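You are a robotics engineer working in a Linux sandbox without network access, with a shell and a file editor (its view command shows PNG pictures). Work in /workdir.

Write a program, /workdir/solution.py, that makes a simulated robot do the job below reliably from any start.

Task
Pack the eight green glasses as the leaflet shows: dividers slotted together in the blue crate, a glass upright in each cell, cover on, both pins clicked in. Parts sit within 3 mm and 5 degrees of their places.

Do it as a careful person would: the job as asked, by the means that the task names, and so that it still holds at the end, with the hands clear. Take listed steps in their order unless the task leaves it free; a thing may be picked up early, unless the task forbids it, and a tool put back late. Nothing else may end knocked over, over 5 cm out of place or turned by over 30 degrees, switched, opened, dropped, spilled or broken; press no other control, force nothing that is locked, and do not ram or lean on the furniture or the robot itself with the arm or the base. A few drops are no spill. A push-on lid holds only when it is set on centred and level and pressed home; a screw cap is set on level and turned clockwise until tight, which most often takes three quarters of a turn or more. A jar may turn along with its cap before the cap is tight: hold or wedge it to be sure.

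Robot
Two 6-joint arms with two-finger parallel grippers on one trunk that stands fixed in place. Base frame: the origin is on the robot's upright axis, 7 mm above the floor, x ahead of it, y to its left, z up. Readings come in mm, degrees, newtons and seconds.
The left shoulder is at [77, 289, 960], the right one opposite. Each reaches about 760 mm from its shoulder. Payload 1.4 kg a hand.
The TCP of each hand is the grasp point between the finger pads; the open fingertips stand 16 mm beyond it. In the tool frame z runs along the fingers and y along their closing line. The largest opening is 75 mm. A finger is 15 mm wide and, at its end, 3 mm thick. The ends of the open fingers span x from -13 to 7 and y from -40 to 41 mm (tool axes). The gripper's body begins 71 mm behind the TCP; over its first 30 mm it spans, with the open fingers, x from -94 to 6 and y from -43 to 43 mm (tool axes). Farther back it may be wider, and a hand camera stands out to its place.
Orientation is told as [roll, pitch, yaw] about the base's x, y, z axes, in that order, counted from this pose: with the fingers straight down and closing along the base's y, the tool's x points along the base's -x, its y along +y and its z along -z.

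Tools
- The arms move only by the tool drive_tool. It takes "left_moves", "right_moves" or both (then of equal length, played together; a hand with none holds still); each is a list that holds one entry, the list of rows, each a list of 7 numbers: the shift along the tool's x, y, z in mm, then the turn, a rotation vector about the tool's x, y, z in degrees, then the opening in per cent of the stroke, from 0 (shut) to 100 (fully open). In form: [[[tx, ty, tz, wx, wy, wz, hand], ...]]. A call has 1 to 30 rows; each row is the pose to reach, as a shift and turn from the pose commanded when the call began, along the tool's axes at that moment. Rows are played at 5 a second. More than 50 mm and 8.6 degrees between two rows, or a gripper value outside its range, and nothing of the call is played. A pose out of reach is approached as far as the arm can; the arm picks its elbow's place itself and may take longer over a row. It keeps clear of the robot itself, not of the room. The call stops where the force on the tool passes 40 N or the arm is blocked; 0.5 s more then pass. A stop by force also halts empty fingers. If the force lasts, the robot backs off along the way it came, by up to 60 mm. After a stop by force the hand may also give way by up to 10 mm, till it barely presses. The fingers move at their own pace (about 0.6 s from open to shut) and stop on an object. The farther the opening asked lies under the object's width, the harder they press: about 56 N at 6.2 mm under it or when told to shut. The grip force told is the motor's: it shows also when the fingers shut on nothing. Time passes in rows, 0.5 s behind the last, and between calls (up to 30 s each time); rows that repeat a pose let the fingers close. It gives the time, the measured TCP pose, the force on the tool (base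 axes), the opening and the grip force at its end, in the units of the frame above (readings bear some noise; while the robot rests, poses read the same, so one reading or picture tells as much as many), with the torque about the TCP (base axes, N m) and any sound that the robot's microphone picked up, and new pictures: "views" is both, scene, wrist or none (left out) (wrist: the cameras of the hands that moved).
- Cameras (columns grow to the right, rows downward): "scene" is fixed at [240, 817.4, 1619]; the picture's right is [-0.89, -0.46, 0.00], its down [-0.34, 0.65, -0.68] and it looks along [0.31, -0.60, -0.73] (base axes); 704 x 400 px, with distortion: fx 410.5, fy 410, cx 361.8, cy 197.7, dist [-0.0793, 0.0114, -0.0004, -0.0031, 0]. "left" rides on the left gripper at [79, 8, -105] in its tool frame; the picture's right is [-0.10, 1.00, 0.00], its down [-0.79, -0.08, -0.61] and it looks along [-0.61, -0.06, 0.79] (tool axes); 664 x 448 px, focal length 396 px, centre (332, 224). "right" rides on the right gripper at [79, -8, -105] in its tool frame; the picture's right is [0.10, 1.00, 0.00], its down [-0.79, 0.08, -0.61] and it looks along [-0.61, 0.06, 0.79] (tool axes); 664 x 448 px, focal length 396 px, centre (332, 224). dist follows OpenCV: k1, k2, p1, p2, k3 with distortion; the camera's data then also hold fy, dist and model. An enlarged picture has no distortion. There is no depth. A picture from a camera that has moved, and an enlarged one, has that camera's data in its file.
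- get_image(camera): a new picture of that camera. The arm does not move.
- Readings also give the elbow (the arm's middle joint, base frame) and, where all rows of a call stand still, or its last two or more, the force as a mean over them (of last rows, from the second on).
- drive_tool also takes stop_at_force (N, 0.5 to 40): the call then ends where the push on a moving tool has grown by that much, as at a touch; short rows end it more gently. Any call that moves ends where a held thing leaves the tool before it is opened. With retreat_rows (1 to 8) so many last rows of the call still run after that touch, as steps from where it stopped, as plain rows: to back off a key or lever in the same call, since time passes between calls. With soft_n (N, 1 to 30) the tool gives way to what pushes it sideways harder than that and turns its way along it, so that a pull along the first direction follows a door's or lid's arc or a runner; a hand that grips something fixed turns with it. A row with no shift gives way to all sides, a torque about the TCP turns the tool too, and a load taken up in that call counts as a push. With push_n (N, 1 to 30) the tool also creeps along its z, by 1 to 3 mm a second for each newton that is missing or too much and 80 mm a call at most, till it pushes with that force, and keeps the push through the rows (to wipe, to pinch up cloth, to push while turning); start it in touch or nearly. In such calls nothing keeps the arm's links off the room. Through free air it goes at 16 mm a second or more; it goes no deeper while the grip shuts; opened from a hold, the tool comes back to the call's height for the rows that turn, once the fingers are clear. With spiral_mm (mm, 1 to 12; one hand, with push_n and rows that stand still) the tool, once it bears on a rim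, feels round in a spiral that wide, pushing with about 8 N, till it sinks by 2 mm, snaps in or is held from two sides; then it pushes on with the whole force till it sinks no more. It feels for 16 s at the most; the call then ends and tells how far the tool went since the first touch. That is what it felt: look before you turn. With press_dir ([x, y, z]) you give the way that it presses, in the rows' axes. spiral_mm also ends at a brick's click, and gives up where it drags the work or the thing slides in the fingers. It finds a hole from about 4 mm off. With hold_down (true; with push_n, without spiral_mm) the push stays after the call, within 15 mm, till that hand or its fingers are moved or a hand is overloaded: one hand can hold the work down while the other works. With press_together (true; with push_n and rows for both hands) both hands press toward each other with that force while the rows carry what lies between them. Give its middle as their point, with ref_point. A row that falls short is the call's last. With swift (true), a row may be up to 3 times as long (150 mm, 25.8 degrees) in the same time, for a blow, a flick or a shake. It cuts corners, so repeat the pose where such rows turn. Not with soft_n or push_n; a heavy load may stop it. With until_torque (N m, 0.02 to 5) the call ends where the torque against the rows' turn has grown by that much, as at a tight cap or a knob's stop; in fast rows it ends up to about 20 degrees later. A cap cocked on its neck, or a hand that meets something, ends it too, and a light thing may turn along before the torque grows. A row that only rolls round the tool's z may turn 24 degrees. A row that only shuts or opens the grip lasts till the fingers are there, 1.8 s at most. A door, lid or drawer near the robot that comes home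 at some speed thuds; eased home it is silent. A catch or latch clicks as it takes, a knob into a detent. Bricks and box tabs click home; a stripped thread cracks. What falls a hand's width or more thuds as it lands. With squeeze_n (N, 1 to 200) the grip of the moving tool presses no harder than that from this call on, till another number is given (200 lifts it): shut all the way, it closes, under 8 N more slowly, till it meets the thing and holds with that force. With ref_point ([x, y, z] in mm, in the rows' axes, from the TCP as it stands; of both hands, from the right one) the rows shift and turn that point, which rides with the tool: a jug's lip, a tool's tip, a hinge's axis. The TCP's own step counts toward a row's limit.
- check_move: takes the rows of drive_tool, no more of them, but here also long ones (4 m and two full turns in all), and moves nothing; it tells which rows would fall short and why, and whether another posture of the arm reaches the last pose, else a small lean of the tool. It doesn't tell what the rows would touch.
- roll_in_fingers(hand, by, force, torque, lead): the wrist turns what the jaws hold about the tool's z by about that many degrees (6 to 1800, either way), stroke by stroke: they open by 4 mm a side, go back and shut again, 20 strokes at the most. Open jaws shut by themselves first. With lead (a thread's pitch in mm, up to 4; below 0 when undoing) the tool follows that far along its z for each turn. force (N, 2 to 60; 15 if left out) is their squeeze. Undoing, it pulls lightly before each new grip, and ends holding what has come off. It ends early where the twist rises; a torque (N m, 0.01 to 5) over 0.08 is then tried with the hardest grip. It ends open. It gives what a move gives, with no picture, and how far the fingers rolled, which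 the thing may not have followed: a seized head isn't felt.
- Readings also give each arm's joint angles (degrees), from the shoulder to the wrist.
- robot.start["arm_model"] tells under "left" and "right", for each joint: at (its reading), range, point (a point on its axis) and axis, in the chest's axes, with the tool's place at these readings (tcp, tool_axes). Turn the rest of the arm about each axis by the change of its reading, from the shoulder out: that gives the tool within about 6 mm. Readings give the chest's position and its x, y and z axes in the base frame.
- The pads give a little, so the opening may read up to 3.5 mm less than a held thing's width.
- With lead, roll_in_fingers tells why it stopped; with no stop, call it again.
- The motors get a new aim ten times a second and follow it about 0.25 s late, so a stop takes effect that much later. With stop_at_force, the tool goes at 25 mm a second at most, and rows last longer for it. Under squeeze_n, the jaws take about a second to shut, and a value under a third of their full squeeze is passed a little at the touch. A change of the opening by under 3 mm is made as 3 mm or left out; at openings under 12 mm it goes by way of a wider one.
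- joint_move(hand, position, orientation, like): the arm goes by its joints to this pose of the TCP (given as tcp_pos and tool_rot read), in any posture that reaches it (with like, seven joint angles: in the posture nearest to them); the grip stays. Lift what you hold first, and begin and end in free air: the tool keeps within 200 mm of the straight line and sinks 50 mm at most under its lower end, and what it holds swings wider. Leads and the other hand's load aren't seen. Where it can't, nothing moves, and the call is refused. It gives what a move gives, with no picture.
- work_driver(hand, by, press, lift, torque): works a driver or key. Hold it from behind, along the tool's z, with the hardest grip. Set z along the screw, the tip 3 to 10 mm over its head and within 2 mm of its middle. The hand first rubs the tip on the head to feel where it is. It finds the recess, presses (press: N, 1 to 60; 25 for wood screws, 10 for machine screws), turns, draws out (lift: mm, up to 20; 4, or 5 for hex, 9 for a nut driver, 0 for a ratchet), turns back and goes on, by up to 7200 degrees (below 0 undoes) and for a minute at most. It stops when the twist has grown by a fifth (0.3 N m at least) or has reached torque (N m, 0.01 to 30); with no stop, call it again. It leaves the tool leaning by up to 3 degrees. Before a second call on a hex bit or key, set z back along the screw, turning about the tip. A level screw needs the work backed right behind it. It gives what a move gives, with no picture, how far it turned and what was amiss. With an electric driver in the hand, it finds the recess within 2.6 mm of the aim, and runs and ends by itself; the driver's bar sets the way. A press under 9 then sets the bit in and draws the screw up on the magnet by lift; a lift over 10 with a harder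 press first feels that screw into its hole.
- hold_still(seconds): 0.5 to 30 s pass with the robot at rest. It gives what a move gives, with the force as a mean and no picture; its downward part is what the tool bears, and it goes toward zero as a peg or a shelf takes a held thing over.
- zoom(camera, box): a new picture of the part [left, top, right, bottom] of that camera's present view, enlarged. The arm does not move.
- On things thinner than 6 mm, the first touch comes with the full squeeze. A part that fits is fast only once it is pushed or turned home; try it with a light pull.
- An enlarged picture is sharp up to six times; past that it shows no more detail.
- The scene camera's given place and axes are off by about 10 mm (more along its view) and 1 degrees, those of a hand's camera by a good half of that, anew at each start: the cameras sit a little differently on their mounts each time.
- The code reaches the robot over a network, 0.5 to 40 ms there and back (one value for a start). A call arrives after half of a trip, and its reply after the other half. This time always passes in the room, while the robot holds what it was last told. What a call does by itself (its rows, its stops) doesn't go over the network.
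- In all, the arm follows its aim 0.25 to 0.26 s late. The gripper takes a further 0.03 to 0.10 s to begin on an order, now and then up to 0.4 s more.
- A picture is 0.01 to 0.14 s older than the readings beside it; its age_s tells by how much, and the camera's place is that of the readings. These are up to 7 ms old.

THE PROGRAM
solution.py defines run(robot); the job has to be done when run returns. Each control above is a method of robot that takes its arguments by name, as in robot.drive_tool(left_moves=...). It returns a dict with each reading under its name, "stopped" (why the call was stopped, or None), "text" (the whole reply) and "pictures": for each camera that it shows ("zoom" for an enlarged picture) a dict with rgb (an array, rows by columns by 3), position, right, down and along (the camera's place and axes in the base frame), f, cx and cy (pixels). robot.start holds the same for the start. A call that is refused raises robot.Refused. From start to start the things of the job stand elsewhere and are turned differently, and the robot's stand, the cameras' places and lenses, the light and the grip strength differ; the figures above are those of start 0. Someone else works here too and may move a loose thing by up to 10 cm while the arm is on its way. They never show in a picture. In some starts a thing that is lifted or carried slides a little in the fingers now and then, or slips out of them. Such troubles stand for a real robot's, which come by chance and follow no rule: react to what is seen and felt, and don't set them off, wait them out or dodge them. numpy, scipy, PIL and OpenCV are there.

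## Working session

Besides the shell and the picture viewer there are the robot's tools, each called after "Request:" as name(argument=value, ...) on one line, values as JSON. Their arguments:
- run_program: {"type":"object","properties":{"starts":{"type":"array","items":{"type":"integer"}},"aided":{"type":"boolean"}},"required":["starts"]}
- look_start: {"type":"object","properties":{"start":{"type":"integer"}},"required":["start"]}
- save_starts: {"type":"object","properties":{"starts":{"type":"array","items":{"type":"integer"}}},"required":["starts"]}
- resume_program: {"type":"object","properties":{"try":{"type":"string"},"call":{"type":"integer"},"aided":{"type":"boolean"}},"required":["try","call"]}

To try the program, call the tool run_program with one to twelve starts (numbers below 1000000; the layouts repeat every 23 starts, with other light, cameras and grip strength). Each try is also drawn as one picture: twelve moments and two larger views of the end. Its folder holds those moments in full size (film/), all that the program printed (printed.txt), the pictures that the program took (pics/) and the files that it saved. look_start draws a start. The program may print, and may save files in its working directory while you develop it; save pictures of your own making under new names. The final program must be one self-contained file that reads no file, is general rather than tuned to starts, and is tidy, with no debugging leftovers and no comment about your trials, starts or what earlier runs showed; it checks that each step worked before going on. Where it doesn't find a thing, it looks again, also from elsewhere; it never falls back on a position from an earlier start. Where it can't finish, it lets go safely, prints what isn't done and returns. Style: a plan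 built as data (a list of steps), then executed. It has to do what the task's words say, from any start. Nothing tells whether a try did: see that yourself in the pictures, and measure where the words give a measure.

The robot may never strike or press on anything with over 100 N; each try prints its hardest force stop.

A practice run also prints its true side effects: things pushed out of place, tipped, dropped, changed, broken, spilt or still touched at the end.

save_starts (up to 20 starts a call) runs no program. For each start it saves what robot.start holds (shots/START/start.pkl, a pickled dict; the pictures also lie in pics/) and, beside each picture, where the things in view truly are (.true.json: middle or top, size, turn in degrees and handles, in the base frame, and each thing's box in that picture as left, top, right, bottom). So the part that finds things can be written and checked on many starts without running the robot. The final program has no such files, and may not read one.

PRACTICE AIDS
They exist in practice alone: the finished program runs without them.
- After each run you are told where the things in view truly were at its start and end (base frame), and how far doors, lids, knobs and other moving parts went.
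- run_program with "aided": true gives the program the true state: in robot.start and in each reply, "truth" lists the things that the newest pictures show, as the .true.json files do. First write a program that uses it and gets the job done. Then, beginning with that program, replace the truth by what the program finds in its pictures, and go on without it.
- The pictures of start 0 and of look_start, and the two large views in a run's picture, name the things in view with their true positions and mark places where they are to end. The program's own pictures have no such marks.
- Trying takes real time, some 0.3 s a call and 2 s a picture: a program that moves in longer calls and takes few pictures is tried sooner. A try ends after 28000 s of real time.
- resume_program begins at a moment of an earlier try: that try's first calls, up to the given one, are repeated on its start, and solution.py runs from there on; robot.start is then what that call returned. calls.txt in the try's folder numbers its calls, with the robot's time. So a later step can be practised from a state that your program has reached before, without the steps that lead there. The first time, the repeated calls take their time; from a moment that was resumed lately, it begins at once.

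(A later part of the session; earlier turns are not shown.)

```bash
cd /workdir && cat src/b_things.py src/c_vision.py
```

```text
# ---------------------------------------------------------------- kinds of things

SPARE = 7.0  # how much wider than the thing the fingers open where room is short


def grips(places, leans):
    """Tool poses on a thing: at these (x, z) places, closing along its y and leaning camera-down about that line."""
    return np.array([shift(x, 0, z) @ spin(y=-lean) @ pose(axes=FINGERS_DOWN) for x, z in places for lean in leans])


def bite(tools, depth):
    """The same grips, drawn back till the fingertips reach `depth` under each place."""
    lowest = (tools[:, 2, :3] @ FINGER_BACK.T).min(1)
    return np.array([tool @ shift(z=(depth + low) / -tool[2, 2]) for tool, low in zip(tools, lowest)])


def ring(levels, count=8):
    return np.concatenate([circle(UP * z, radius, 1, ANY, count).points for z, radius in levels])


def lattice(low, high, step=34.0):
    return np.array(list(itertools.product(*(np.linspace(a, b, 1 + math.ceil((b - a) / step))
                                             for a, b in zip(low, high)))))


@dataclass(eq=False)
class Kind:
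    """What a sort of thing looks like, how much room it takes and how it is handled."""
    name: str
    count: int
    shape: object
    bulk: list
    grips: object = ()
    widths: object = 0.0  # between the fingers, for each grip
    qualms: object = 0.0  # how much worse than the best each grip is
    weight: float = 0.0
    entry: float = 0.0  # how far over its seat it meets the seat's rim
    lift: float = 0.0  # how far it goes straight up and down
    aside: float = 0.0  # how far from its plane a camera has to be to see it well
    round: bool = False
    seated: object = None  # what shows of it in its seat, where that is not all of it
    opaque: object = None  # the corners of what can't be seen through, where that is not all of it

    def __post_init__(self):
        self.hull = np.concatenate([ring([(low[2], high[0]), (high[2], high[0])], 12) if self.round
                                    else lattice(low, high) for low, high in self.bulk])
        self.opaque = self.hull if self.opaque is None else self.opaque
        self.seated = self.seated or self.shape
        self.middle = (self.hull.min(0) + self.hull.max(0)) / 2
        self.twins = np.array([spin(z=angle) for angle in range(0, 360, 10 if self.round else 180)])
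        self.holds = self.twins[:, None] @ np.reshape(self.grips, (-1, 4, 4))
        self.widths, self.qualms = (np.broadcast_to(values, len(self.grips)) for values in (self.widths, self.qualms))


def divider(name, count, half, slots, slots_up, offsets):
    tools = bite(grips([(x, DIVIDER_HEIGHT - 8) for x in offsets], range(-30, 41, 5)), 8)
    return Kind(name, count, divider_shape(half, slots, slots_up), [box(half, 1.5, 0, DIVIDER_HEIGHT)], tools,
                widths=3, qualms=0.2 * (tools[:, 0, 3] / 30) ** 2, weight=half / 300, entry=CRATE_TOP - FLOOR, lift=62,
                aside=64, seated=divider_top(half))


def pin_grips():
    """The grips, their widths and their qualms. The last ones free a pin that lies hemmed in."""
    across = (75, 90, 105, -75, -90, -105)
    groups = [(grips([(0, 29)], (15, 30, 40, 46, 50, 55, 60, 125, -45, -50, -55, -125, *across)), 21, 0),
              (grips([(0, 29)], (0, -15)), 21, 0.8),  # the head hides the tip from the camera
              (grips([(0, 19), (0, 39)], across), 20.5, 1.5), (grips([(0, 7)], across), 7.9, 2),
              ([shift(z=PIN_LENGTH / 2) @ spin(x=way) for way in (90, -90)], PIN_LENGTH, 2)]
    tools, widths, qualms = zip(*((tool @ shift(1, 0, -9.5), *rest) for tools, *rest in groups for tool in tools))
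    return np.array(tools), widths, qualms


LONG = divider('long divider', 1, LONG_HALF, (PITCH, 0, -PITCH), True, (-38, -28, 26, 36))
SHORT = divider('short divider', 3, SHORT_HALF, (0,), False, (-36, -28, -20))
GLASS = Kind('glass', 8, glass_shape, [box(GLASS_RADIUS, GLASS_RADIUS, 0, GLASS_HEIGHT)],
             grips([(0, GLASS_HEIGHT - 8)], range(-30, 66, 5)) @ shift(1.5, 0, -3.5),
             widths=48.5, weight=1.6, entry=CRATE_TOP - FLOOR, lift=85, round=True)
COVER = Kind('cover', 1, cover_shape(),
             [box(COVER_LENGTH, COVER_WIDTH, 0, COVER_HEIGHT), box(CRATE_LENGTH, TAB_WIDTH, 0, TAB),
              box(HANDLE_LENGTH, 7, COVER_HEIGHT, HANDLE_TOP)],
             bite(grips([(0, HANDLE_TOP - 10)], range(-30, 46, 5)), 9),
             widths=14, weight=2.0, entry=CRATE_TOP - LEDGE, lift=55,
             opaque=corners(*box(HANDLE_LENGTH, 7, COVER_HEIGHT, HANDLE_TOP)))
PIN = Kind('pin', 2, Turned(PIN_PROFILE, RED), [box(10.5, 10.5, PIN_SHAFT, PIN_LENGTH), box(4, 4, 0, PIN_SHAFT)],
           *pin_grips(), weight=0.1, entry=PIN_SHAFT, lift=62, round=True, seated=Turned(PIN_PROFILE[3:], RED))
PIN_HEAD = Kind('pin', 0, PIN.shape, PIN.bulk, grips([(0, PIN_LENGTH)], range(-35, 56, 5)) @ shift(z=-16),
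                widths=-SPARE, lift=30, round=True)
CRATE = Kind('crate', 1, EMPTY_CRATE, [box(CRATE_BODY, CRATE_WIDTH, 0, FLOOR), *EMPTY_CRATE.blocks],
             shift(y=(INNER_WIDTH + CRATE_WIDTH) / 2) @ bite(grips([(-30, 28), (30, 28)], range(-30, 41, 10)), 12),
             widths=12, weight=4.4, lift=25)
HOLDER = Kind('pin holder', 1, holder_shape(), [box(*HOLDER_SIZE[:2], 0, HOLDER_SIZE[2])])


class Thing:
    def __init__(self, kind, frame):
        if kind.round:
            frame = frame @ spin(z=math.degrees(math.atan2(frame[2, 1], frame[2, 0])))  # its y is level
        self.kind, self.frame = kind, frame
        self.seat = None  # its pose in the crate's frame, once it is there
        self.clicked = False

    @property
    def middle(self):
        return apply(self.frame, self.kind.middle)

    @property
    def hull(self):
        return apply(self.frame, self.kind.hull)

    def contains(self, point):
        size = np.maximum(self.kind.hull.max(0) - self.kind.middle, 14) * 1.1
        return (abs(apply(inverse(self.frame), point) - self.kind.middle) < size).all()

# ---------------------------------------------------------------- pictures

Fit = namedtuple('Fit', 'frame share count spread')


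class Picture:
    """A white-balanced picture from a hand's camera, whose pose in the room is `eye`."""

    def __init__(self, data, eye, gains):
        self.rgb = np.asarray(data['rgb'])
        self.focal, self.centre = data['f'], np.array([data['cx'], data['cy']]) - 0.5
        self.eye, self.gains = eye, np.float32(gains)
        self.clear = np.zeros(self.rgb.shape[:2], np.uint8)
        self.clear[3:-3, 3:-3] = 1

    def project(self, points):
        seen = apply(inverse(self.eye), points)
        return seen[..., :2] / np.maximum(seen[..., 2:], 5.0) * self.focal + self.centre

    def rays(self, pixels):
        flat = (np.asarray(pixels, float) - self.centre) / self.focal
        return unit(np.concatenate([flat, np.ones_like(flat[..., :1])], -1) @ self.eye[:3, :3].T)

    def hide(self, hulls, margin=5):
        """Marks what lies behind these convex bodies as not seen."""
        for hull in hulls:
            outline = cv2.convexHull(np.round(self.project(hull)).astype(np.int32))
            cv2.fillConvexPoly(self.clear, outline, 0)
            cv2.polylines(self.clear, [outline], True, 0, 2 * margin)

    def without(self, hulls):
        other = copy.copy(self)
        other.clear = self.clear.copy()
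        other.hide(hulls)
        return other

    def scale(self, point):
        """Pixels to a millimetre at this point."""
        return self.focal / max(np.linalg.norm(point - self.eye[:3, 3]), 60)

    def sees(self, points):
        return sample(self.clear, self.project(points), cv2.INTER_NEAREST) > 0

    def colours(self, pixels):
        """Red, green, blue and the glasses' tint at these pixels."""
        rgb = sample(as_float(self), pixels)
        red, green, blue = np.moveaxis(np.log(rgb + 10), -1, 0)
        return np.concatenate([rgb, 200 * np.clip(green - np.maximum(red, (red + blue) / 2), 0, 1)[..., None]], -1)


@lru_cache(maxsize=6)
def as_float(picture):
    return picture.rgb * picture.gains


@lru_cache(maxsize=40)
def mask(picture, colour):
    """Where the picture has this colour."""
    red, green, blue = cv2.split(cv2.log(cv2.GaussianBlur(as_float(picture), (0, 0), 0.8) + 10))
    if colour == 'blue':
        found = (blue - red > 0.33) & (blue - green > 0.13)
    elif colour == 'yellow':
        found = (green - blue > 0.36) & (red - green > -0.09) & (red - green < 0.45)
    elif colour == 'red':
        found = (red - green > 0.5) & (green - blue < 0.3)
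    elif colour == 'teal':
        found = (green - red > 0.3) & (green - blue < 0.35 * (green - red)) & (blue - green < 0.1)
    else:
        found = (green - red > 0.1) & (green - (red + blue) / 2 > 0.09) & (green - blue > 0.35 * (green - red))
    return found.astype(np.uint8)


def sample(image, pixels, how=cv2.INTER_LINEAR):
    pixels = np.asarray(pixels, np.float32)
    if not pixels.size:
        return np.zeros(pixels.shape[:-1] + image.shape[2:], image.dtype)
    rows = pixels.reshape(len(pixels) if pixels.ndim > 2 else 1, -1, 2)
    return cv2.remap(image, rows, None, how).reshape(pixels.shape[:-1] + image.shape[2:])


def seek_edges(picture, shape, frame, reach):
    """Looks across each visible edge of the shape for that edge in the picture.

    Gives the points whose edge was found, its pixel, normal and cue there, and how many were sought.
    """
    edges = shape(apply(inverse(frame), picture.eye[:3, 3]))
    edges = keep(edges, picture.sees(apply(frame, edges.points)))
    if len(edges.cue) < 4:
        return None
    pixels = picture.project(apply(frame, edges.points))
    along = unit(picture.project(apply(frame, edges.points + 0.1 * edges.along)) - pixels)
    normal = along[:, ::-1] * [-1, 1]
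    normal[((picture.project(apply(frame, edges.points + 0.1 * edges.side)) - pixels) * normal).sum(1) < 0] *= -1
    rim = int(np.clip(3.6 * picture.focal / np.linalg.norm(apply(frame, edges.points[0]) - picture.eye[:3, 3]), 4, 14))
    offsets = np.arange(-round(2 * reach) - rim, round(2 * reach) + rim + 1) / 2
    spots = pixels[:, None] + normal[:, None] * offsets[:, None]
    profile = sum(picture.colours(spots + k * along[:, None]) for k in (-1.2, 0, 1.2)) / 3

    level = profile[..., :3].mean((1, 2), keepdims=True) + 1
    profile[..., :3] = (profile[..., :3] / level) ** 2.2 * level / 2.2  # blur is even only in linear light

    def moved(by):
        return profile[:, rim + by:profile.shape[1] - rim + by]

    step = moved(2) - moved(-2)
    strength = np.einsum('nmc,nc->nm', step, CUE_WEIGHTS[edges.cue])
    strength[edges.cue == ANY] = np.linalg.norm(step[edges.cue == ANY, :, :3], axis=2)
    if RIM in edges.cue:
        core = np.mean([moved(k) for k in range(-(rim // 3), rim // 3 + 1)], 0)
        strength[edges.cue == RIM] = (core - (moved(rim) + moved(-rim)) / 2)[edges.cue == RIM, :, 3]
    offsets = offsets[rim:-rim]
    middle = strength[:, 1:-1]
    peaks = (middle >= strength[:, :-2]) & (middle > strength[:, 2:]) & (middle > 7)
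    merit = np.sqrt(np.where(peaks, middle, 0)) * np.exp(-0.5 * (offsets[1:-1] / reach) ** 2)
    outside = np.einsum('nmc,nc->nm', moved(-4), CUE_WEIGHTS[edges.cue] * (edges.cue == YELLOW)[:, None])
    merit /= 1 + (np.maximum(outside[:, 1:-1], 0) / 15) ** 2
    found = np.flatnonzero(peaks.any(1))
    best = merit[found].argmax(1) + 1
    before, top, after = (strength[found, best + k] for k in (-1, 0, 1))
    offset = offsets[best] + 0.25 * (before - after) / (before - 2 * top + after)
    return (edges.points[found], pixels[found] + normal[found] * offset[:, None], normal[found],
            edges.cue[found], len(pixels))


def nudge(change):
    return pose(change[:3], turn(change[3:]))


def difference(frame, other):
    """Shift and turn that lead from one frame to the other, in the first one's axes."""
    step = inverse(frame) @ other
    return np.r_[step[:3, 3], np.degrees(cv2.Rodrigues(step[:3, :3])[0].ravel())]


def misfit(picture, frame, points, pixels, normal):
    """How far the edges lie from where they were found, and how that changes with the frame."""
    local = inverse(picture.eye) @ frame
    seen = apply(local, points)
    scale = picture.focal / seen[:, 2:]
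    error = ((pixels - seen[:, :2] * scale - picture.centre) * normal).sum(1)
    slope = np.c_[normal, -(normal * seen[:, :2]).sum(1) / seen[:, 2]] * scale @ local[:3, :3]
    return error, np.c_[slope, np.radians(np.cross(points, slope))]


def fit(pictures, shape, guess, freedom, reaches=(12, 7, 4, 2.5), start=None):
    """Moves the shape onto its edges in the pictures; `freedom` is how far the guess may be off."""
    frame = guess if start is None else start
    prior = np.diag(1 / np.square([*freedom, 0.25]))  # the last unknown is how far edges bleed, in pixels
    for reach in reaches:
        found = [(p, seek_edges(p, shape, frame, reach)) for p in pictures]
        found = [(p, edges) for p, edges in found if edges]
        if not found:
            return Fit(guess, 0.0, 0, np.linalg.inv(prior)[:6, :6])
        signed, bleed = np.concatenate([edges[3] != ANY for _, edges in found]), 0.0
        for _ in range(4):
            error, slope = map(np.concatenate, zip(*(misfit(p, frame, *edges[:3]) for p, edges in found)))
            slope, left = np.c_[slope, signed], error - bleed * signed
            weighted = slope.T / (1 + (3 * left / reach) ** 2) ** 2 * (2.5 / reach) ** 2
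            spread = np.linalg.inv(weighted @ slope + prior)
            *change, bleed = spread @ (weighted @ error - prior @ np.r_[difference(guess, frame), 0])
            frame = frame @ nudge(change)
    count = int((abs(left) < 0.4 * reach).sum())
    return Fit(frame, count / sum(edges[4] for _, edges in found), count, spread[:6, :6])


def refit(picture, shape, guess, slack, freedom, jumps=(), margin=0.06):
    """Fits a shape whose edges may be `slack` mm from the guess; a jump away from it has to gain by the margin."""
    reach = max(slack * picture.scale(guess[:3, 3]), 4)
    reaches = np.geomspace(reach, 2.5, 2 + int(2 * math.log(reach / 2.5)))
    first = fit([picture], shape, guess, freedom, reaches)
    others = [fit([picture], shape, guess @ jump, freedom, reaches) for jump in jumps if first.share < 0.97 - margin]
    better = [other for other in others if other.share > first.share + margin and other.count > first.count]
    return max(better, key=lambda found: found.share, default=first)
```

```bash
cd /workdir && cat src/d_arm.py src/e_find.py
```

```text
# ---------------------------------------------------------------- one arm

class Trouble(Exception):
    """A step did not go as planned."""


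STIFFNESS = np.radians([80.0, 80.0, 80.0, 10.0, 10.0, 10.0])  # N m per degree
FRICTION = np.array([0.2, 0.33, 0.22, 0.16, 0.18, 0.18])  # degrees by which each joint trails its command
# What makes the hand lie elsewhere than it is read: the foot's shift and tilt, the joints' offsets,
# the sag of three joints under their load, the first joint's play and the fingers' seat.
USUAL_ERRORS = np.r_[np.zeros(11), 0.03, 0.05, 0.25, -0.75, np.zeros(6)]
ERROR_SPREAD = np.r_[[5.0] * 3, [0.6] * 2, [1.0] * 3, [3.0] * 3, 0.02, 0.03, 0.15, 0.3, [1.0] * 3, [0.4] * 3]
Sighting = namedtuple('Sighting', 'joints lag crate weight')


def weight_torques(hand, joints):
    """The arm's own weight on shoulder, elbow and wrist, in N m."""
    _, at, axes = chain(hand, joints)
    places = np.array([(at[1] + at[2]) / 2, (at[2] + at[3]) / 2, 0.25 * at[3] + 0.75 * at[4] - 55 * axes[4],
                       at[4] + 55 * axes[5]])
    weights = np.array([1.47, 0.98, 0.47, 1.1]) * 0.00981
    out = np.array([axes[1, 1], -axes[1, 0], 0.0])
    return np.array([weights[k:] @ (places[k:] - at[k + 1]) @ out for k in range(3)])


def true_pose(hand, joints, lag, errors):
    true = joints + errors[5:11] + np.clip(lag, -0.35, 0.35) * np.r_[errors[14], [-0.08] * 5]
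    true[1:4] += errors[11:14] * weight_torques(hand, joints)
    foot = pose(ARM_FOOT[hand] + errors[:3], turn((errors[3], errors[4], 0))) @ pose(-ARM_FOOT[hand])
    return foot @ forward(hand, true) @ nudge(errors[15:])


def camera_pose(data):
    left, _, right = np.linalg.svd(np.array([data['right'], data['down'], data['along']]).T)
    return pose(data['position'], left @ right)


def eased(length):
    """Shares of a way that is `length` full rows long, with a gentle start and end."""
    steps = np.r_[0.4, np.ones(max(0, math.ceil(length - 1.1))), 0.5, 0.2] if length > 0.6 else np.ones(1)
    return np.cumsum(steps) / steps.sum()


class Arm:
    """Moves one hand to true poses in the room and takes its pictures."""

    def __init__(self, robot, hand):
        self.robot, self.hand = robot, hand
        self.errors, self.room = USUAL_ERRORS.copy(), np.eye(4)
        self.heard = ''
        self.read(robot.start)
        self.aim, self.opening = self.reading, self.width
        self.told_mount = inverse(self.reading) @ camera_pose(robot.start['pictures'][hand])
        self.mount = self.told_mount
        self.greys = []
        self.held = None
        self.grasp = self.hold = np.eye(4)  # the held thing's pose in the hand: as gripped, and as last seen

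    def read(self, reply):
        self.reading = pose(reply[self.hand + '_tcp_pos'], axes_of(reply[self.hand + '_tool_rot']))
        self.width = reply[self.hand + '_gripper_width']
        self.posture = reply[self.hand + '_joint angles']
        self.heard += reply.get('text', '')

    @property
    def joints(self):
        return backward(self.hand, self.reading)[0]

    @property
    def lag(self):
        return backward(self.hand, self.aim)[0] - self.joints

    @property
    def tool(self):
        return self.room @ true_pose(self.hand, self.joints, self.lag, self.errors)

    def tool_at(self, joints):
        return self.room @ true_pose(self.hand, joints, np.zeros(6), self.errors)

    def reach(self, tools):
        """Roughly the joints for many true poses, and the room left to the arm's limits."""
        foot = self.room @ pose(ARM_FOOT[self.hand] + self.errors[:3], turn((*self.errors[3:5], 0)))
        offsets = self.errors[5:11] + np.r_[0, self.errors[11:14] * [10, 5, 0.5], 0, 0]
        return backward(self.hand, pose(ARM_FOOT[self.hand]) @ inverse(foot) @ tools, offsets)

    def joints_for(self, goal):
        joints = self.reach(goal)[0]
        for _ in range(3):
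            joints = joints + self.reach(goal)[0] - self.reach(self.tool_at(joints))[0]
        return joints

    def relax(self):
        """Commands the pose at which the hand is; after that the commanded pose is known exactly."""
        self.aim = self.reading
        with contextlib.suppress(self.robot.Refused):
            self.read(self.robot.joint_move(hand=self.hand, position=self.aim[:3, 3].tolist(),
                                            orientation=rpy_of(self.aim).tolist(), like=list(self.posture)))

    def play(self, aims, **options):
        """Commands these poses, one to a row."""
        path = [self.aim]
        for aim in aims:
            start, step = path[-1], difference(path[-1], aim)
            parts = max(1, math.ceil(max(np.linalg.norm(step[:3]) / 48, np.linalg.norm(step[3:]) / 8.3)))
            path += [start @ nudge(step * (k + 1) / parts) for k in range(parts)]
        opening = float(np.clip(100 * self.opening / STROKE, 0, 100))
        for first in range(1, len(path), 30):
            rows = [difference(self.aim, aim).tolist() + [opening] for aim in path[first:first + 30]]
            reply = self.robot.drive_tool(**{self.hand + '_moves': [rows]}, **options)
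            self.read(reply)
            self.aim = path[first:first + 30][-1]
            if reply['stopped'] or 'out of reach' in reply['text']:
                self.relax()
            if reply['stopped']:
                raise Trouble(f'the {self.hand} arm was stopped: {reply["stopped"]}')

    def give(self, joints, force, point=(0, 0, 0)):
        """How far the commands must lead the joints for this point of the tool to exert that force."""
        tool, at, axes = chain(self.hand, joints)
        return np.cross(axes, apply(tool, point) - at) @ force / 1000 / STIFFNESS

    def follow(self, way, **options):
        if self.held:
            middle = apply(self.hold, self.held.kind.middle)
            way = [joints + self.give(joints, UP * self.held.kind.weight, middle) for joints in way]
        self.play([forward(self.hand, joints) for joints in way], **options)

    def slide(self, goal, pace=12.0):
        """Goes straight to a true pose, `pace` mm a row, leading each joint by its friction."""
        start = self.tool
        step = difference(start, goal)
        length = max(np.linalg.norm(step[:3]) / pace, np.linalg.norm(step[3:]) / 5)
        way = np.array([self.joints_for(start @ nudge(step * share)) for share in (0, *eased(length))])
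        self.follow(way[1:] + np.clip((way[1:] - way[0]) / 0.1, -1, 1) * FRICTION)

    def settle(self, goal, within=0.8, pace=12.0):
        """Goes to a true pose in free air until the hand, and what it holds, is that near to it sideways."""
        points = apply(self.hold, self.held.kind.hull) if self.held else [(0, 0, 10)]
        extra = np.zeros(3)
        for attempt in range(7):
            misses = apply(goal, points) - apply(self.tool, points)
            if np.hypot(*misses.T[:2]).max() < within + 0.08 * attempt and abs(misses[:, 2].mean()) < 1.5 * within:
                break
            extra += 0.4 * np.clip(misses.mean(0), -3, 3) * (attempt > 0)
            self.slide(pose(extra) @ goal, pace)

    def press(self, force):
        """Presses straight down with about this force."""
        lead = self.give(self.joints, -UP * force, (0, 0, 10))
        start, end = backward(self.hand, self.aim)[0], self.joints + lead + np.clip(lead, -FRICTION, FRICTION)
        self.follow([start + (end - start) * share for share in (*eased(abs(end - start).max() / 1.2), 1)])

    def grip(self, width, **options):
        rows = 2 + int(abs(width - self.width) / 20)
        self.opening = width
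        self.play([self.aim] * rows, **options)

    def picture(self, box=None):
        if box is None:
            data = self.robot.get_image(camera=self.hand)['pictures'][self.hand]
            self.reading = camera_pose(data) @ inverse(self.told_mount)
            grey = np.median(np.asarray(data['rgb'])[-10:, 260:400].reshape(-1, 3), 0) + 1.0
            self.greys.append(grey / grey.mean())
        else:
            data = self.robot.zoom(camera=self.hand, box=box)['pictures']['zoom']
        picture = Picture(data, self.tool @ self.mount, 1 / np.median(self.greys, 0))
        picture.hide([apply(self.tool, hull) for hull in gripper_hulls(self.width)])
        return picture

    def find_fingers(self):
        """Learns from the open fingers' outline how the camera sits on the hand."""
        picture = self.picture()
        picture.eye, picture.clear[:] = self.told_mount, 1
        edges = finger_edges(self.width)
        starts = [pose(self.told_mount[:3, :3] @ offset)
                  for offset in itertools.product((0, -4, 4), (0, -4, 4), (0, -10, 10))]
        for start in starts:
            found = fit([picture], lambda eye: edges, np.eye(4), (8, 8, 8, 0.3, 0.3, 0.3), (16, 10, 6, 3, 2), start)
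            if found.share > 0.82:
                self.mount = inverse(found.frame) @ self.told_mount
                return True
        return False

    def sighting(self, seen, spread):
        """A record of the crate's pose in the camera's frame, from where the arm is now."""
        spread = spread * 0.5 + np.diag([0.3, 0.3, 0.3, 0.06, 0.06, 0.06]) ** 2
        return Sighting(self.joints, self.lag, self.mount @ seen, np.linalg.cholesky(np.linalg.inv(spread)).T)

    def calibrate(self, sightings):
        """Finds the arm's errors with which all sightings show one level crate; gives it and their misses."""
        def seen(errors):
            return [true_pose(self.hand, s.joints, s.lag, errors) @ s.crate for s in sightings]

        first = levelled(seen(self.errors)[-1])

        def crate(x):
            return first @ nudge([*x[-4:-1], 0, 0, x[-1]])

        def misses(x):
            return [difference(facing(crate(x), frame), frame) for frame in seen(USUAL_ERRORS + x[:-4] * ERROR_SPREAD)]

        def cost(x):
            return np.concatenate([s.weight @ miss for s, miss in zip(sightings, misses(x))] + [x[:-4]])

        def lengths(costs):
            return np.linalg.norm(costs[:6 * len(sightings)].reshape(-1, 6), axis=1)

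        x = np.r_[(self.errors - USUAL_ERRORS) / ERROR_SPREAD, np.zeros(4)]
        for robust in (False, False, True, True):
            now = cost(x)
            slopes = np.array([(cost(x + step) - now) / 0.01 for step in 0.01 * np.eye(len(x))]).T
            trust = np.ones(len(now))
            if robust:
                trust[:6 * len(sightings)] = np.repeat(1 / np.hypot(1, lengths(now) / 5), 6)
            x -= np.linalg.lstsq(slopes * trust[:, None], now * trust, rcond=None)[0]
        self.errors = USUAL_ERRORS + x[:-4] * ERROR_SPREAD
        return crate(x), lengths(cost(x))

# ---------------------------------------------------------------- finding things

class Grid:
    """Level cells over the reach of the arms."""

    def __init__(self, cell):
        self.cell, self.corner = cell, np.array([100.0, -900.0])
        self.xy = np.stack(np.meshgrid(np.arange(100, 920, cell), np.arange(-900, 900, cell), indexing='ij'), -1)

    def level(self, height):
        return np.concatenate([self.xy, np.full(self.xy.shape[:2] + (1,), height)], -1).astype(np.float32)

    def at(self, values, points):
        cells = (np.asarray(points)[..., :2] - self.corner) / self.cell
        return sample(values.astype(np.float32), cells[..., ::-1])

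    def flatten(self, picture, image, height):
        """The image as it would lie on a level plane, and where that plane is seen."""
        local = inverse(picture.eye)
        lens = np.array([[picture.focal, 0, picture.centre[0]], [0, picture.focal, picture.centre[1]], [0, 0, 1]])
        warp = lens @ np.c_[local[:3, 1] * self.cell, local[:3, 0] * self.cell, apply(local, [*self.corner, height])]
        flat, seen = (cv2.warpPerspective(np.float32(source), warp, self.xy.shape[1::-1],
                                          flags=cv2.WARP_INVERSE_MAP | cv2.INTER_LINEAR)
                      for source in (image, picture.clear))
        seen *= apply(local, self.level(height))[..., 2] > 0
        return flat * seen, seen


COARSE, FINE = Grid(4.0), Grid(2.0)


def best_fit(fits, enough):
    """The best of these fits, or the first that is good enough."""
    best = None
    for found in fits:
        if best is None or found.share > best.share:
            best = found
        if best.share > enough:
            break
    return best


def find_crate(picture, table, shape, slack):
    """The best fit of the crate; `slack` is how many degrees the camera may be off."""
    blue, seen = COARSE.flatten(picture, mask(picture, 'blue'), table + 30)
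    votes = blue - 0.4 * seen
    spots = np.stack(np.meshgrid(*[np.arange(-50, 51) * COARSE.cell] * 2, indexing='ij'), -1)
    guesses = []
    for yaw in range(0, 180, 6):
        beyond = (abs(spots @ turn((0, 0, yaw))[:2, :2]) - [CRATE_LENGTH, CRATE_WIDTH]).max(-1)
        score = cv2.filter2D(votes, -1, np.float32(2 * (beyond < 0)) - (beyond < 16), borderType=cv2.BORDER_CONSTANT)
        best = np.unravel_index(score.argmax(), score.shape)
        guesses.append((score[best], shift(*COARSE.xy[best], table) @ spin(z=yaw)))
    score, guess = max(guesses, key=lambda pair: pair[0])
    if score < 400:
        return None
    toward = unit(picture.eye[:3, 3] - guess[:3, 3])
    freedom = (40, 40, 40, slack, slack, 10)
    starts = (pose(nearer * toward) @ guess @ shift(along) @ spin(z=yaw)
              for yaw, nearer, along in itertools.product((0, -5, 5), (0, -22, 22), (0, -18, 18)))
    found = best_fit((fit([picture], shape, guess, freedom, (20, 14, 10, 7, 5, 3.5, 2.5, 2.5), start)
                      for start in starts), 0.86)
    return found if found.share > 0.72 and found.count > 90 else None


def footprint(picture, image, heights):
    """The cells over which the image is set at all these heights, as far as they are seen."""
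    layers = [FINE.flatten(picture, image, height) for height in heights]
    return (np.all([(flat > 0.5) | (seen < 0.9) for flat, seen in layers], 0)
            & (np.sum([flat > 0.5 for flat, _ in layers], 0) > len(heights) / 2)).astype(np.uint8)


def patches(cells, least):
    """Middle, heading, length and width of each patch of at least this many cells."""
    count, labels, sizes, _ = cv2.connectedComponentsWithStats(cells)
    for label in range(1, count):
        if sizes[label, cv2.CC_STAT_AREA] >= least:
            middle, (a, b), angle = cv2.minAreaRect(np.float32(FINE.xy[labels == label]))
            yield middle, angle if a > b else angle + 90, max(a, b), min(a, b)


def find_dividers(kind, picture, table):
    yellow = cv2.dilate(mask(picture, 'yellow'), np.ones((3, 3)))
    cells = cv2.dilate(footprint(picture, yellow, table + BOARD + np.array([12, 24, 36])), np.ones((5, 5)))
    length = 2 * kind.hull[:, 0].max()
    for middle, yaw, seen, _ in patches(cells, 120):
        if 0.55 * length < seen < length + 45:
            guess = shift(*middle, table + BOARD) @ spin(z=yaw)
            yield best_fit((fit([picture], kind.shape, guess @ shift(side * (seen - 8 - length) / 2),
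                                (10, 8, 3, 1.5, 0.7, 4)) for side in (0, -1, 1)), 0.85)


def find_covers(kind, picture, table):
    cells = footprint(picture, mask(picture, 'blue'), table + BOARD + np.array([47, 53, 59]))
    for middle, yaw, length, width in patches(cells, 60):
        if 45 < length < 100 and width < 36:
            guess = shift(*middle, table + BOARD) @ spin(z=yaw)
            yield best_fit((fit([picture], kind.shape, guess @ spin(z=off), (8, 8, 5, 2, 2, 6), (16, 11, 7, 4, 2.5))
                            for off in (0, -5, 5)), 0.8)


def find_glasses(kind, picture, table):
    outlines, _ = cv2.findContours(cv2.morphologyEx(mask(picture, 'green'), cv2.MORPH_CLOSE, np.ones((9, 9))),
                                   cv2.RETR_EXTERNAL, cv2.CHAIN_APPROX_SIMPLE)
    green = cv2.drawContours(np.zeros_like(picture.clear), outlines, -1, 1, -1)
    tint = picture.colours(np.stack(np.meshgrid(*map(np.arange, green.shape[::-1])), -1))[..., 3]
    ridge = cv2.GaussianBlur(np.clip(cv2.morphologyEx(cv2.GaussianBlur(tint, (0, 0), 0.8), cv2.MORPH_TOPHAT,
                                                      np.ones((7, 7))) / 14 - 0.3, 0, 1), (0, 0), 1.5)
    depth = cv2.GaussianBlur(cv2.distanceTransform(footprint(picture, green, table + np.array([20, 40, 60])),
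                                                   cv2.DIST_L2, 5), (0, 0), 1.5) * FINE.cell
    stances = [shift(z=33 + lift) for lift in (0, BOARD)]
    stances += [shift(z=38) @ spin(z=way) @ spin(y=lean) for lean in (11, 22) for way in range(0, 360, 30)]
    stances = np.array([shift(x, y) @ stance @ shift(z=-33) for x in range(-12, 13, 2) for y in range(-12, 13, 2)
                        for stance in stances])
    rims, bodies, beside = (np.einsum('nij,mj->nmi', stances[:, :3, :3], points) + stances[:, None, :3, 3] for points in
                            (GLASS_RIM.points[::2], ring([(10, 15)]), ring([(0, 27)])))
    for cell in np.argwhere((depth > 10) & (depth >= ndimage.maximum_filter(depth, 19))):
        foot = np.array([*FINE.xy[tuple(cell)], table])
        score = sum(weight * sample(image, picture.project(points + foot)).mean(1) for weight, image, points in
                    ((1, ridge, rims), (0.2, green, bodies), (-0.2, green, beside)))
        upright = stances[:, 2, 2] > 0.999
        picks = [np.where(upright, score, -1).argmax(), *np.argsort(np.where(upright, 1, -score))[:3]]
        yield best_fit((fit([picture], kind.shape, pose(foot) @ stances[k],
                            (5, 5, 4, 1, 1, 1) if upright[k] else (7, 7, 3, 8, 8, 1), (6, 4, 2.5, 2.5))
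                        for k in picks), 0.8)


PIN_CORE = ring([(2, 2), (9, 2), (40, 9)])


def find_pins(kind, picture, table):
    red = cv2.morphologyEx(mask(picture, 'red'), cv2.MORPH_OPEN, np.ones((3, 3))) * picture.clear
    count, _, sizes, centres = cv2.connectedComponentsWithStats(red)
    for area, ray in zip(sizes[1:, cv2.CC_STAT_AREA], picture.rays(centres[1:])):
        def place(height):
            return picture.eye[:3, 3] + ray * (table + height - picture.eye[2, 3]) / ray[2]

        scale = picture.focal / np.linalg.norm(place(20) - picture.eye[:3, 3])
        if ray[2] < -0.3 and 200 < area / scale ** 2 < 1500:
            lying = [pose(place(15)) @ spin(z=way) @ spin(y=87) for way in range(0, 360, 12)]
            lying.sort(key=lambda guess: -sample(red, picture.project(apply(guess @ shift(z=-27), PIN_CORE))).mean())
            guesses = [(guess, (4, 5, 5, 10, 2, 1), [spin(y=-18), spin(y=18)]) for guess in lying[:2]]
            guesses.append((pose(place(31)), (5, 5, 5, 2, 2, 1), []))
            found = best_fit((refit(picture, placed(kind.shape, shift(z=-27)), guess, 5, *rest)
                              for guess, *rest in guesses), 0.95)
            yield found._replace(frame=found.frame @ shift(z=-27))


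def find_holders(kind, picture, table):
    """The holder shows by its two holes, each of them dark or with a pin standing in it."""
    bright, seen = FINE.flatten(picture, cv2.log(cv2.GaussianBlur(as_float(picture).max(-1), (0, 0), 1) + 10),
                                table + BOARD + HOLDER_SIZE[2])
    dark = cv2.morphologyEx(bright, cv2.MORPH_BLACKHAT, np.ones((8, 8))) * (seen > 0.99) > 0.3
    holes = [middle for middle, _, length, width in patches(np.uint8(dark), 6) if length < 12 and width > 3.5]
    holes += [pin.frame[:2, 3] for pin in find_pins(PIN, picture, table) if tilt(pin.frame) < 20]
    for a, b in itertools.combinations(np.array(holes), 2):
        if abs(np.linalg.norm(b - a) - 2 * HOLDER_HOLE) < 5:
            guess = shift(*(a + b) / 2, table + BOARD) @ spin(z=math.degrees(math.atan2(*(b - a)[::-1])))
            yield fit([picture], kind.shape, guess, (3, 3, 2, 1, 1, 3), (5, 3, 2.5))


FINDERS = {LONG: find_dividers, SHORT: find_dividers, COVER: find_covers, GLASS: find_glasses, PIN: find_pins,
           HOLDER: find_holders}


def find(kind, pictures, table, known=()):
    """The things of this kind that the pictures show besides the known ones, the surest first."""
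    scored = []
    for picture in pictures:
        for found in FINDERS[kind](kind, picture, table):
            seen = picture.sees(apply(found.frame, kind.hull)).mean()
            if found.share > 0.55 and found.count > 24 and seen > 0.45:
                scored.append((found.share + 0.5 * seen, found.frame))
    things = []
    for _, frame in sorted(scored, key=lambda pair: -pair[0]):
        thing = Thing(kind, frame)
        if not any(other.contains(thing.middle) for other in [*known, *things] if FINDERS.get(other.kind) is FINDERS[kind]):
            things.append(thing)
    return things
```

```bash
cd /workdir && cat src/f_bench.py src/g_choose.py
```

```text
# ---------------------------------------------------------------- the bench and the ways over it

Block = namedtuple('Block', 'frame half round skin', defaults=(0.0,))


def block(frame, low, high, is_round=False):
    low, high = np.array(low, float), np.array(high, float)
    return Block(frame @ pose((low + high) / 2), (high - low) / 2, is_round)


def blocks_of(kind, frame):
    return [block(frame, low, high, kind.round) for low, high in kind.bulk]


ROBOT_TOP = block(np.eye(4), (-100, -435, 800), (146, 435, 895))._replace(skin=26.0)


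def gaps(blocks, balls):
    """For each group of balls (x, y, z, radius), its distance from the nearest block."""
    points, least = balls[..., :3], np.full(balls.shape[:-1], 200.0)
    low, high = points.reshape(-1, 3).min(0), points.reshape(-1, 3).max(0)
    for frame, half, is_round, skin in blocks:
        if (np.maximum(low - frame[:3, 3], frame[:3, 3] - high) > abs(frame[:3, :3]) @ half + 80).any():
            continue
        beyond = abs((points - frame[:3, 3]) @ frame[:3, :3])
        if is_round:
            beyond[..., 0], beyond[..., 1] = np.hypot(beyond[..., 0], beyond[..., 1]), 0
        beyond -= half
        least = np.minimum(least, np.sqrt((np.maximum(beyond, 0) ** 2).sum(-1)) + np.minimum(beyond.max(-1), 0) - skin)
    return (least - balls[..., 3]).min(-1)


def balls_at(frames, balls):
    """The balls as they lie at each of many frames."""
    points = balls[..., :3] @ frames[:, :3, :3].transpose(0, 2, 1) + frames[:, None, :3, 3]
    return np.concatenate([points, np.broadcast_to(balls[..., 3:], points.shape[:2] + (1,))], -1)


def as_balls(points, radius=0.0):
    return np.c_[points, np.full(len(points), radius)]


def wrist_balls(hand, tools):
    palm = tools[:, :3, 3] - TOOL_SIDE * tools[:, :3, 0] - TOOL_LENGTH * tools[:, :3, 2]
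    return as_balls(palm - 62 * unit(np.cross(np.cross(UP, palm - ARM_FOOT[hand]), tools[:, :3, 2])), 38)[:, None]


class Bench:
    """What is known of the table and the things on it."""

    def __init__(self):
        self.table = ARM_FOOT['left'][2] - 220.0  # only to aim the first looks; then it is measured
        self.things = []
        self.clutter = []
        self.vacated = []  # points of the glasses' board on which glasses stood
        self.bare = np.zeros(COARSE.xy.shape[:2])  # how far the table is bare around each cell
        self.unseen(480.0)

    def unseen(self, middle):
        """Until the things are found, the hands keep well over the table and away from its back."""
        level = shift(z=self.table)
        self.clutter = [block(level, (150, -900, 0), (1000, 900, 95)),
                        block(level, (middle + 170, -900, 0), (1200, 900, 330))]

    def of(self, *kinds):
        return [thing for thing in self.things if thing.kind in kinds]

    def loose(self, kind):
        return [thing for thing in self.of(kind) if thing.seat is None]

    @property
    def crate(self):
        return self.of(CRATE)[0]

    @property
    def packed(self):
        return [thing for thing in self.things if thing.seat is not None]

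    def vacant(self, kind, seats):
        taken = [thing.seat[:3, 3] for thing in self.packed if thing.kind is kind]
        return [seat for seat in seats if not any(np.allclose(place, seat[:3, 3]) for place in taken)]

    def crate_shape(self):
        """What shows of the crate as it is packed by now."""
        if not self.packed:
            return EMPTY_CRATE
        covers = [placed(COVER.shape, thing.seat) for thing in self.packed if thing.kind is COVER]
        dividers = [placed(divider_top(thing.kind.hull[:, 0].max()), thing.seat)
                    for thing in self.packed if thing.kind in (LONG, SHORT)]
        return together([CRATE_FLANGES, *covers] if covers else [CRATE_RIM, *dividers])

    def set_crate(self, frame):
        self.crate.frame = facing(frame, self.crate.frame)
        for thing in self.packed:
            thing.frame = self.crate.frame @ thing.seat

    @property
    def fixed(self):
        return [ROBOT_TOP, block(shift(z=self.table), (100, -1000, -40), (1200, 1000, 0))] + self.clutter

    def blocks(self, skip=()):
        return [part for thing in self.things if thing not in skip for part in blocks_of(thing.kind, thing.frame)]

    def clearance(self, arm, tools):
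        """How far hand, wrist and load stay from everything else at each of these poses."""
        balls = gripper_balls(max(arm.width, arm.opening))
        if arm.held:
            balls = np.r_[balls, as_balls(apply(arm.hold, arm.held.kind.hull))]
        return gaps(self.fixed + self.blocks([arm.held]),
                    np.concatenate([balls_at(tools, balls), wrist_balls(arm.hand, tools)], 1))

    def travel(self, arm, goal):
        """Takes the hand to a true pose, in an arc over whatever is in the way."""
        start, end = backward(arm.hand, arm.aim)[0], arm.joints_for(goal)
        time = np.linspace(0, 1, 41)[:, None]
        options = []
        for arc in (0, 4, 9, 15, 23):
            share = np.clip((time - 0.1) / 0.8, 0, 1) if arc else time
            rise = np.sin(np.pi / 2 * np.clip(3 * np.minimum(time, 1 - time), 0, 1))
            way = start + (end - start) * share ** 2 * (3 - 2 * share) + arc * rise * [0, -1, 0, 1, 0, 0]
            way = np.clip(way, np.minimum(JOINT_LOW, np.minimum(start, end)), np.maximum(JOINT_HIGH, np.maximum(start, end)))
            tools = np.array([arm.tool_at(joints) for joints in way])
            free = self.clearance(arm, tools)
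            gone = np.r_[0, np.cumsum(np.linalg.norm(np.diff(tools[:, :3, 3], axis=0), axis=1))]
            wanted = np.minimum(22, np.minimum(free[0] + 0.3 * gone, free[-1] + 0.3 * (gone[-1] - gone)) - 3)
            options.append(((wanted - free).max(), arc, way, tools))
            if options[-1][0] <= 0:
                break
        _, _, way, tools = min(options, key=lambda option: option[0] + 0.1 * option[1])
        steps = np.array([difference(a, b) for a, b in zip(tools, tools[1:])])
        rows = np.maximum(np.linalg.norm(steps[:, :3], axis=1) / (30 if arm.held else 42),
                          np.linalg.norm(steps[:, 3:], axis=1) / 8)
        rows = np.r_[0, np.cumsum(rows + 1e-6)]
        arm.follow([[np.interp(share * rows[-1], rows, joint) for joint in way.T] for share in eased(rows[-1])]
                   + [end])

    def views(self, arm, points, distances, direction=UP, leans=(0, 12, 24, 36), pixel=(0, -95)):
        """Free tool poses that look at the points: the poses, their joints, the share seen and the lean."""
        target = np.mean(points, 0)
        sight = unit([*pixel, 396.0])
        aiming = pose(axes=Rotation.align_vectors([-UP], [sight])[0].as_matrix()) @ inverse(arm.mount)
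        base = pose(target, Rotation.align_vectors([unit(direction)], [UP])[0].as_matrix())
        rolls = np.array([spin(z=roll) for roll in range(0, 360, 15)])
        seats = [(lean, base @ spin(z=around) @ spin(y=lean) @ shift(z=distance)) for distance in distances
                 for lean in leans for around in range(0, 360, 45 if lean else 360)]
        tools = np.concatenate([seat @ rolls @ aiming for _, seat in seats])
        lean = np.repeat([lean for lean, _ in seats], len(rolls))
        joints, room = arm.reach(tools)
        good = np.flatnonzero((room > 4) & (abs(joints[:, 0]) < 95) & (joints[:, 1] > -25) & (joints[:, 2] < 140))
        if len(good):
            good = good[self.clearance(arm, tools[good]) > 22]
        return tools[good], joints[good], self.shares(arm, tools[good], points), lean[good]

    @staticmethod
    def shares(arm, tools, points):
        """How many of the points the hand's camera sees from each of these poses."""
        blank = Picture({'rgb': np.zeros((448, 664, 3), np.uint8), 'f': 396.0, 'cx': 332, 'cy': 224}, arm.mount, 1)
        load = [apply(arm.hold, arm.held.kind.opaque)] if arm.held else []
        blank.hide(gripper_hulls(arm.width if arm.held else arm.opening) + load, 12)
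        blank.clear[:14] = 0
        return blank.sees((points - tools[:, None, :3, 3]) @ tools[:, :3, :3]).mean(-1)

    def look(self, arm, points, distances, direction=UP, **options):
        """A picture of the points from the handiest place that shows them well."""
        tools, joints, share, lean = self.views(arm, points, distances, direction, **options)
        if not len(tools):
            raise Trouble(f'the {arm.hand} hand finds no place to look from')
        self.travel(arm, tools[np.argmin(0.3 * lean - 60 * share + 0.08 * abs(joints - arm.joints).max(1))])
        return arm.picture()

    def peek(self, arm, tool, points, aside=0):
        """A picture of the points from near this pose, or so far to its side, with the hand turned as it is there."""
        shifts = np.array([(x, y, z) for x in range(-160, 161, 32) for y in range(-160, 161, 32) for z in (0, 40)])
        tools = np.array([pose(offset) for offset in shifts]) @ tool
        merit = 600 * np.minimum(self.shares(arm, tools, points), 0.7) - np.linalg.norm(shifts, axis=1)
        merit += 2 * np.minimum(abs(shifts @ tool[:3, 1]), aside)
        merit -= 1000 * (arm.reach(tools)[1] < 0.5) + 20 * np.maximum(12 - self.clearance(arm, tools), 0)
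        self.travel(arm, tools[merit.argmax()])
        return arm.picture()

    def map_table(self, albums):
        """Finds from each hand's pictures where the table is bare, and where a cloth lies on it."""
        def beside(thing):
            return (abs(apply(inverse(levelled(thing.frame)), COARSE.level(0))[..., :2]) - thing.kind.hull.max(0)[:2]).max(-1)

        around = beside(self.crate)
        bare, cloth = np.zeros((2,) + around.shape)
        for pictures in albums:
            flats = []
            for picture in pictures:
                teal, seen = COARSE.flatten(picture, mask(picture, 'teal'), self.table + 30)
                cloth += teal - 0.5 * seen
                red, green, blue = cv2.split(cv2.log(cv2.GaussianBlur(as_float(picture), (0, 0), 1.5) + 10))
                crate, seen = COARSE.flatten(picture, mask(picture, 'blue'), self.table)
                tints = [COARSE.flatten(picture, image, self.table)[0] for image in (blue - red, blue - green, -green)]
                flats.append((np.stack(tints, -1), (seen > 0.99) & (crate < 0.01)))
            usual = np.median(np.concatenate([flat[seen & (around > 4) & (around < 40)] for flat, seen in flats]), 0)
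            for flat, seen in flats:
                bare += seen * ((abs(flat - usual - [0.05, 0.03, 0.1]) < [0.1, 0.065, 0.4]).all(-1) - 0.45)
        bare = ndimage.binary_closing(ndimage.binary_opening(bare > 0) | (around < 4), iterations=2)
        for thing in self.of(COVER, LONG, SHORT):  # their board is nearly of the table's colour
            bare &= beside(thing) > (18 if thing.kind is COVER else 60)
        labels, _ = ndimage.label(bare)
        self.bare = ndimage.distance_transform_edt(labels == labels.flat[around.argmin()]) * COARSE.cell
        cloth = ndimage.binary_opening(ndimage.binary_closing(cloth > 0, iterations=3), iterations=4)
        self.clutter = [self.backdrop()]
        for heap, height in ((cloth, 60), (ndimage.binary_erosion(cloth, iterations=6), 125)):
            for row in range(0, len(heap), 7):
                for part in ndimage.find_objects(np.uint8(heap[row:row + 7])):
                    cells = COARSE.xy[row:row + 7][part]
                    self.clutter.append(block(shift(z=self.table), (*cells[0, 0] - 2, 0), (*cells[-1, -1] + 2, height)))

    def backdrop(self):
        """What stands behind the things is not known, so the hands keep out of there."""
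        yaw = np.median([wrap(heading(thing.frame), 180) for thing in self.of(LONG, SHORT, COVER)] or [0])
        frame = shift(z=self.table) @ spin(z=yaw)
        depth = max(apply(inverse(frame), thing.hull)[:, 0].max() for thing in self.of(CRATE, COVER, LONG, GLASS))
        return block(frame, (depth + 65, -1200, 0), (1400, 1200, 330))

# ---------------------------------------------------------------- choosing hands and grips
# Each way to hold a thing somewhere has a cost, in an array by arm, twin and grip.

NEVER, STOPOVER, CRATE_MOVE = 100.0, 5.0, 8.0
Move = namedtuple('Move', 'cost arm twin grip goal_twin')


def crowding(gap):
    return np.where(gap > 0.3, 6 * np.exp(-np.maximum(gap, 0) / 2.5), NEVER)


class Chooser:
    def __init__(self, bench, arms):
        self.bench, self.arms = bench, arms

    def strains(self, kind, frame):
        """The costs of reach, of lean and of coming near what stays where it is."""
        tools = frame @ kind.holds
        costs = np.full((len(self.arms),) + tools.shape[:2], NEVER)
        askew = np.where((tilt(frame) > 45) & (abs(kind.grips[:, 2, 1]) < 0.5), 0.12, 0.45)
        upright = np.argwhere((tools[..., 2, 2] < -0.35) & (abs(tools[..., 2, 1]) < askew))
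        tools = tools[tuple(upright.T)]
        height = min(apply(frame, kind.hull)[:, 2].min(), self.bench.table + BOARD)
        ground = block(shift(*frame[:2, 3], height), *box(300, 300, -30, 0))
        for cost, arm in zip(costs, self.arms):
            joints, room = arm.reach(np.array([tools, shift(z=kind.lift) @ tools]))
            room = np.minimum(room, 160 - joints[..., 2]).min(0)
            good = room > 1
            if good.any():
                cost[tuple(upright[good].T)] = (
                    5 / (room[good] + 2) + 4 * (1 + tools[good, 2, 2]) + 8 * tools[good, 2, 1] ** 2
                    + 0.3 * (joints[0, good, 5] / 120) ** 2 + 0.5 * (joints[0, good, 4] / 45) ** 2
                    + crowding(gaps([*self.bench.fixed, ground], balls_at(tools[good], HAND_BODY)) - 2))
        return costs + kind.qualms

    @staticmethod
    def crowded(kind, frame, blocks, asked=True):
        """The costs of the open hand coming near these blocks, by twin and grip."""
        costs = np.zeros(kind.holds.shape[:2])
        asked = np.nonzero(np.broadcast_to(asked, costs.shape))
        if len(asked[0]):
            hands = balls_at(frame @ kind.holds[asked], gripper_balls(kind.widths[asked[1]] + SPARE))
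            costs[asked] = crowding(gaps(blocks, hands))
        return costs

    def costs(self, kind, frame, blocks):
        costs = self.strains(kind, frame)
        return costs + self.crowded(kind, frame, blocks, costs.min(0) < NEVER)

    def taking(self, thing, gone=()):
        """The costs of taking a thing from where it rests, when these others have gone."""
        return self.costs(thing.kind, thing.frame, self.bench.blocks([thing, *gone]))

    def leaving(self, thing, goal):
        return self.costs(thing.kind, goal, self.bench.blocks([thing]))

    def move(self, taking, leaving):
        both = taking.min(1) + leaving.min(1)
        arm, grip = np.unravel_index(both.argmin(), both.shape)
        return Move(both.min(), arm, taking[arm, :, grip].argmin(), grip, leaving[arm, :, grip].argmin())

    def push(self, pin):
        """The arm that best presses on a pin's head, and its tool's pose there in the pin's frame."""
        costs = self.costs(PIN_HEAD, pin.frame, self.bench.blocks([pin]))
        arm, twin, grip = np.unravel_index(costs.argmin(), costs.shape)
        if costs.min() >= NEVER:
            raise Trouble('no hand can press on the pin')
        return arm, PIN_HEAD.holds[twin, grip]

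    @staticmethod
    def pairing(things, takings, leavings):
        """Which thing best goes to which seat: rows of cost, thing and seat."""
        kind, leavings, costs = things[0].kind, np.min(leavings, 2), []
        for thing, taking in zip(things, np.min(takings, 2)):
            possible = (tilt(thing.frame) < 45) | (kind.grips[:, 2, 2] > -0.66)  # after a stopover
            indirect = taking.min() + leavings[..., possible].min((1, 2)) + (STOPOVER if kind.round else NEVER)
            costs.append(np.minimum((taking + leavings).min((1, 2)), indirect))
        rows, seats = linear_sum_assignment(np.power(costs, 1.5))
        return [(costs[row][seat], row, seat) for row, seat in zip(rows, seats)]

    def stopovers(self, thing):
        """Frames at which a glass or pin can be set down: on the bare table, or between where glasses stood."""
        bench = self.bench
        spots = np.array([*(np.mean(three, 0) for three in itertools.combinations(bench.vacated, 3)),
                          *COARSE.level(bench.table)[bench.bare > 30]]).reshape(-1, 3)
        room = np.r_[np.full(math.comb(len(bench.vacated), 3), 45), bench.bare[bench.bare > 30]]
        if len(spots):
            room = np.minimum(room, gaps(bench.blocks([thing]) + bench.clutter, as_balls(spots + UP * 10)[:, None]) - 10)
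        rests = [np.eye(4)] if thing.kind is GLASS else [
            shift(z=10.1) @ spin(z=way) @ spin(y=87) @ shift(z=-29) for way in range(0, 360, 30)]
        while (room > 30).any():
            spot, narrow = spots[room.argmax()], 60 / (room.max() - 15)
            yield from ((narrow, pose(spot) @ rest) for rest in rests)
            room[np.linalg.norm(spots - spot, axis=1) < 40] = 0

    def route(self, thing, goal):
        """The next move of a thing, and the frame it leads to: the goal or a stopover."""
        taking, leaving = self.taking(thing), self.leaving(thing, goal)
        direct = self.move(taking, leaving)
        routes = [(direct.cost, direct, goal)]
        if thing.kind.round and direct.cost > taking.min() + leaving.min() + STOPOVER:
            def via(costs):
                turning = (costs.min((1, 2)) + leaving.min((1, 2))).min() + 3 * STOPOVER  # with one more stopover
                return self.move(taking, costs).cost + min(self.move(costs, leaving).cost, turning) + 1

            frames = sorted(self.stopovers(thing), key=lambda pair: pair[0] + via(self.strains(thing.kind, pair[1])))
            for narrow, frame in frames[:80]:
                costs = self.leaving(thing, frame)
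                routes.append((narrow + via(costs), self.move(taking, costs), frame))
        cost, move, frame = min(routes, key=lambda route: route[0])
        if cost >= NEVER:
            raise Trouble(f'no hand can take the {thing.kind.name} to its place')
        return move, frame

    def crate_move(self, packing):
        """A move that brings the empty crate to where the packing is much easier, or None."""
        bench, crate = self.bench, self.bench.crate
        work, inside, gone = [], blocks_of(CRATE, np.eye(4)), [crate]
        for kind, seats in packing:
            gone += bench.of(kind)
            takings = [self.taking(thing, gone) for thing in bench.loose(kind)]
            if takings:
                work.append((kind, takings, [(seat, self.crowded(kind, seat, inside)) for seat in seats]))
            inside += [part for seat in seats for part in blocks_of(kind, seat)]

        def effort(frame, limit):
            total = 0.0
            for kind, takings, seats in sorted(work, key=lambda part: part[0].holds.size * len(part[2])):
                leavings = [self.strains(kind, frame @ seat) + crowded for seat, crowded in seats]
                total += sum(cost - takings[thing].min() for cost, thing, _ in self.pairing(bench.loose(kind), takings, leavings))
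                if total > limit:
                    break
            return total

        least, best = effort(crate.frame, np.inf) - CRATE_MOVE, None
        if least < 10:
            return None
        spots = COARSE.level(bench.table)[::4, ::4][bench.bare[::4, ::4] > CRATE_WIDTH + 5]
        frames = np.array([pose(spot) for spot in spots if np.linalg.norm(spot - crate.frame[:3, 3]) < 260])
        frames = (frames.reshape(-1, 1, 4, 4) @ [spin(z=yaw) for yaw in range(0, 180, 6)]).reshape(-1, 4, 4)
        foot = balls_at(frames, as_balls(lattice(*box(CRATE_BODY, CRATE_WIDTH, 0, 0), 20)))
        margin = np.minimum(COARSE.at(bench.bare, foot).min(1) - 7,
                            gaps(bench.blocks([crate]) + bench.clutter, balls_at(frames, as_balls(CRATE_POINTS))) - 12)
        taking = self.taking(crate)
        for k in np.random.default_rng(0).permutation(np.flatnonzero(margin > 0))[:400]:
            if self.move(taking, self.strains(CRATE, frames[k])).cost < NEVER:
                cost = np.linalg.norm(frames[k, :3, 3] - crate.frame[:3, 3]) / 60 + 12 / (margin[k] + 3)
                cost += effort(frames[k], least - cost)
                move = self.move(taking, self.leaving(crate, frames[k])) if cost < least else None
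                if move and cost + move.cost < least:
                    least, best = cost + move.cost, (move, frames[k])
        return best
```

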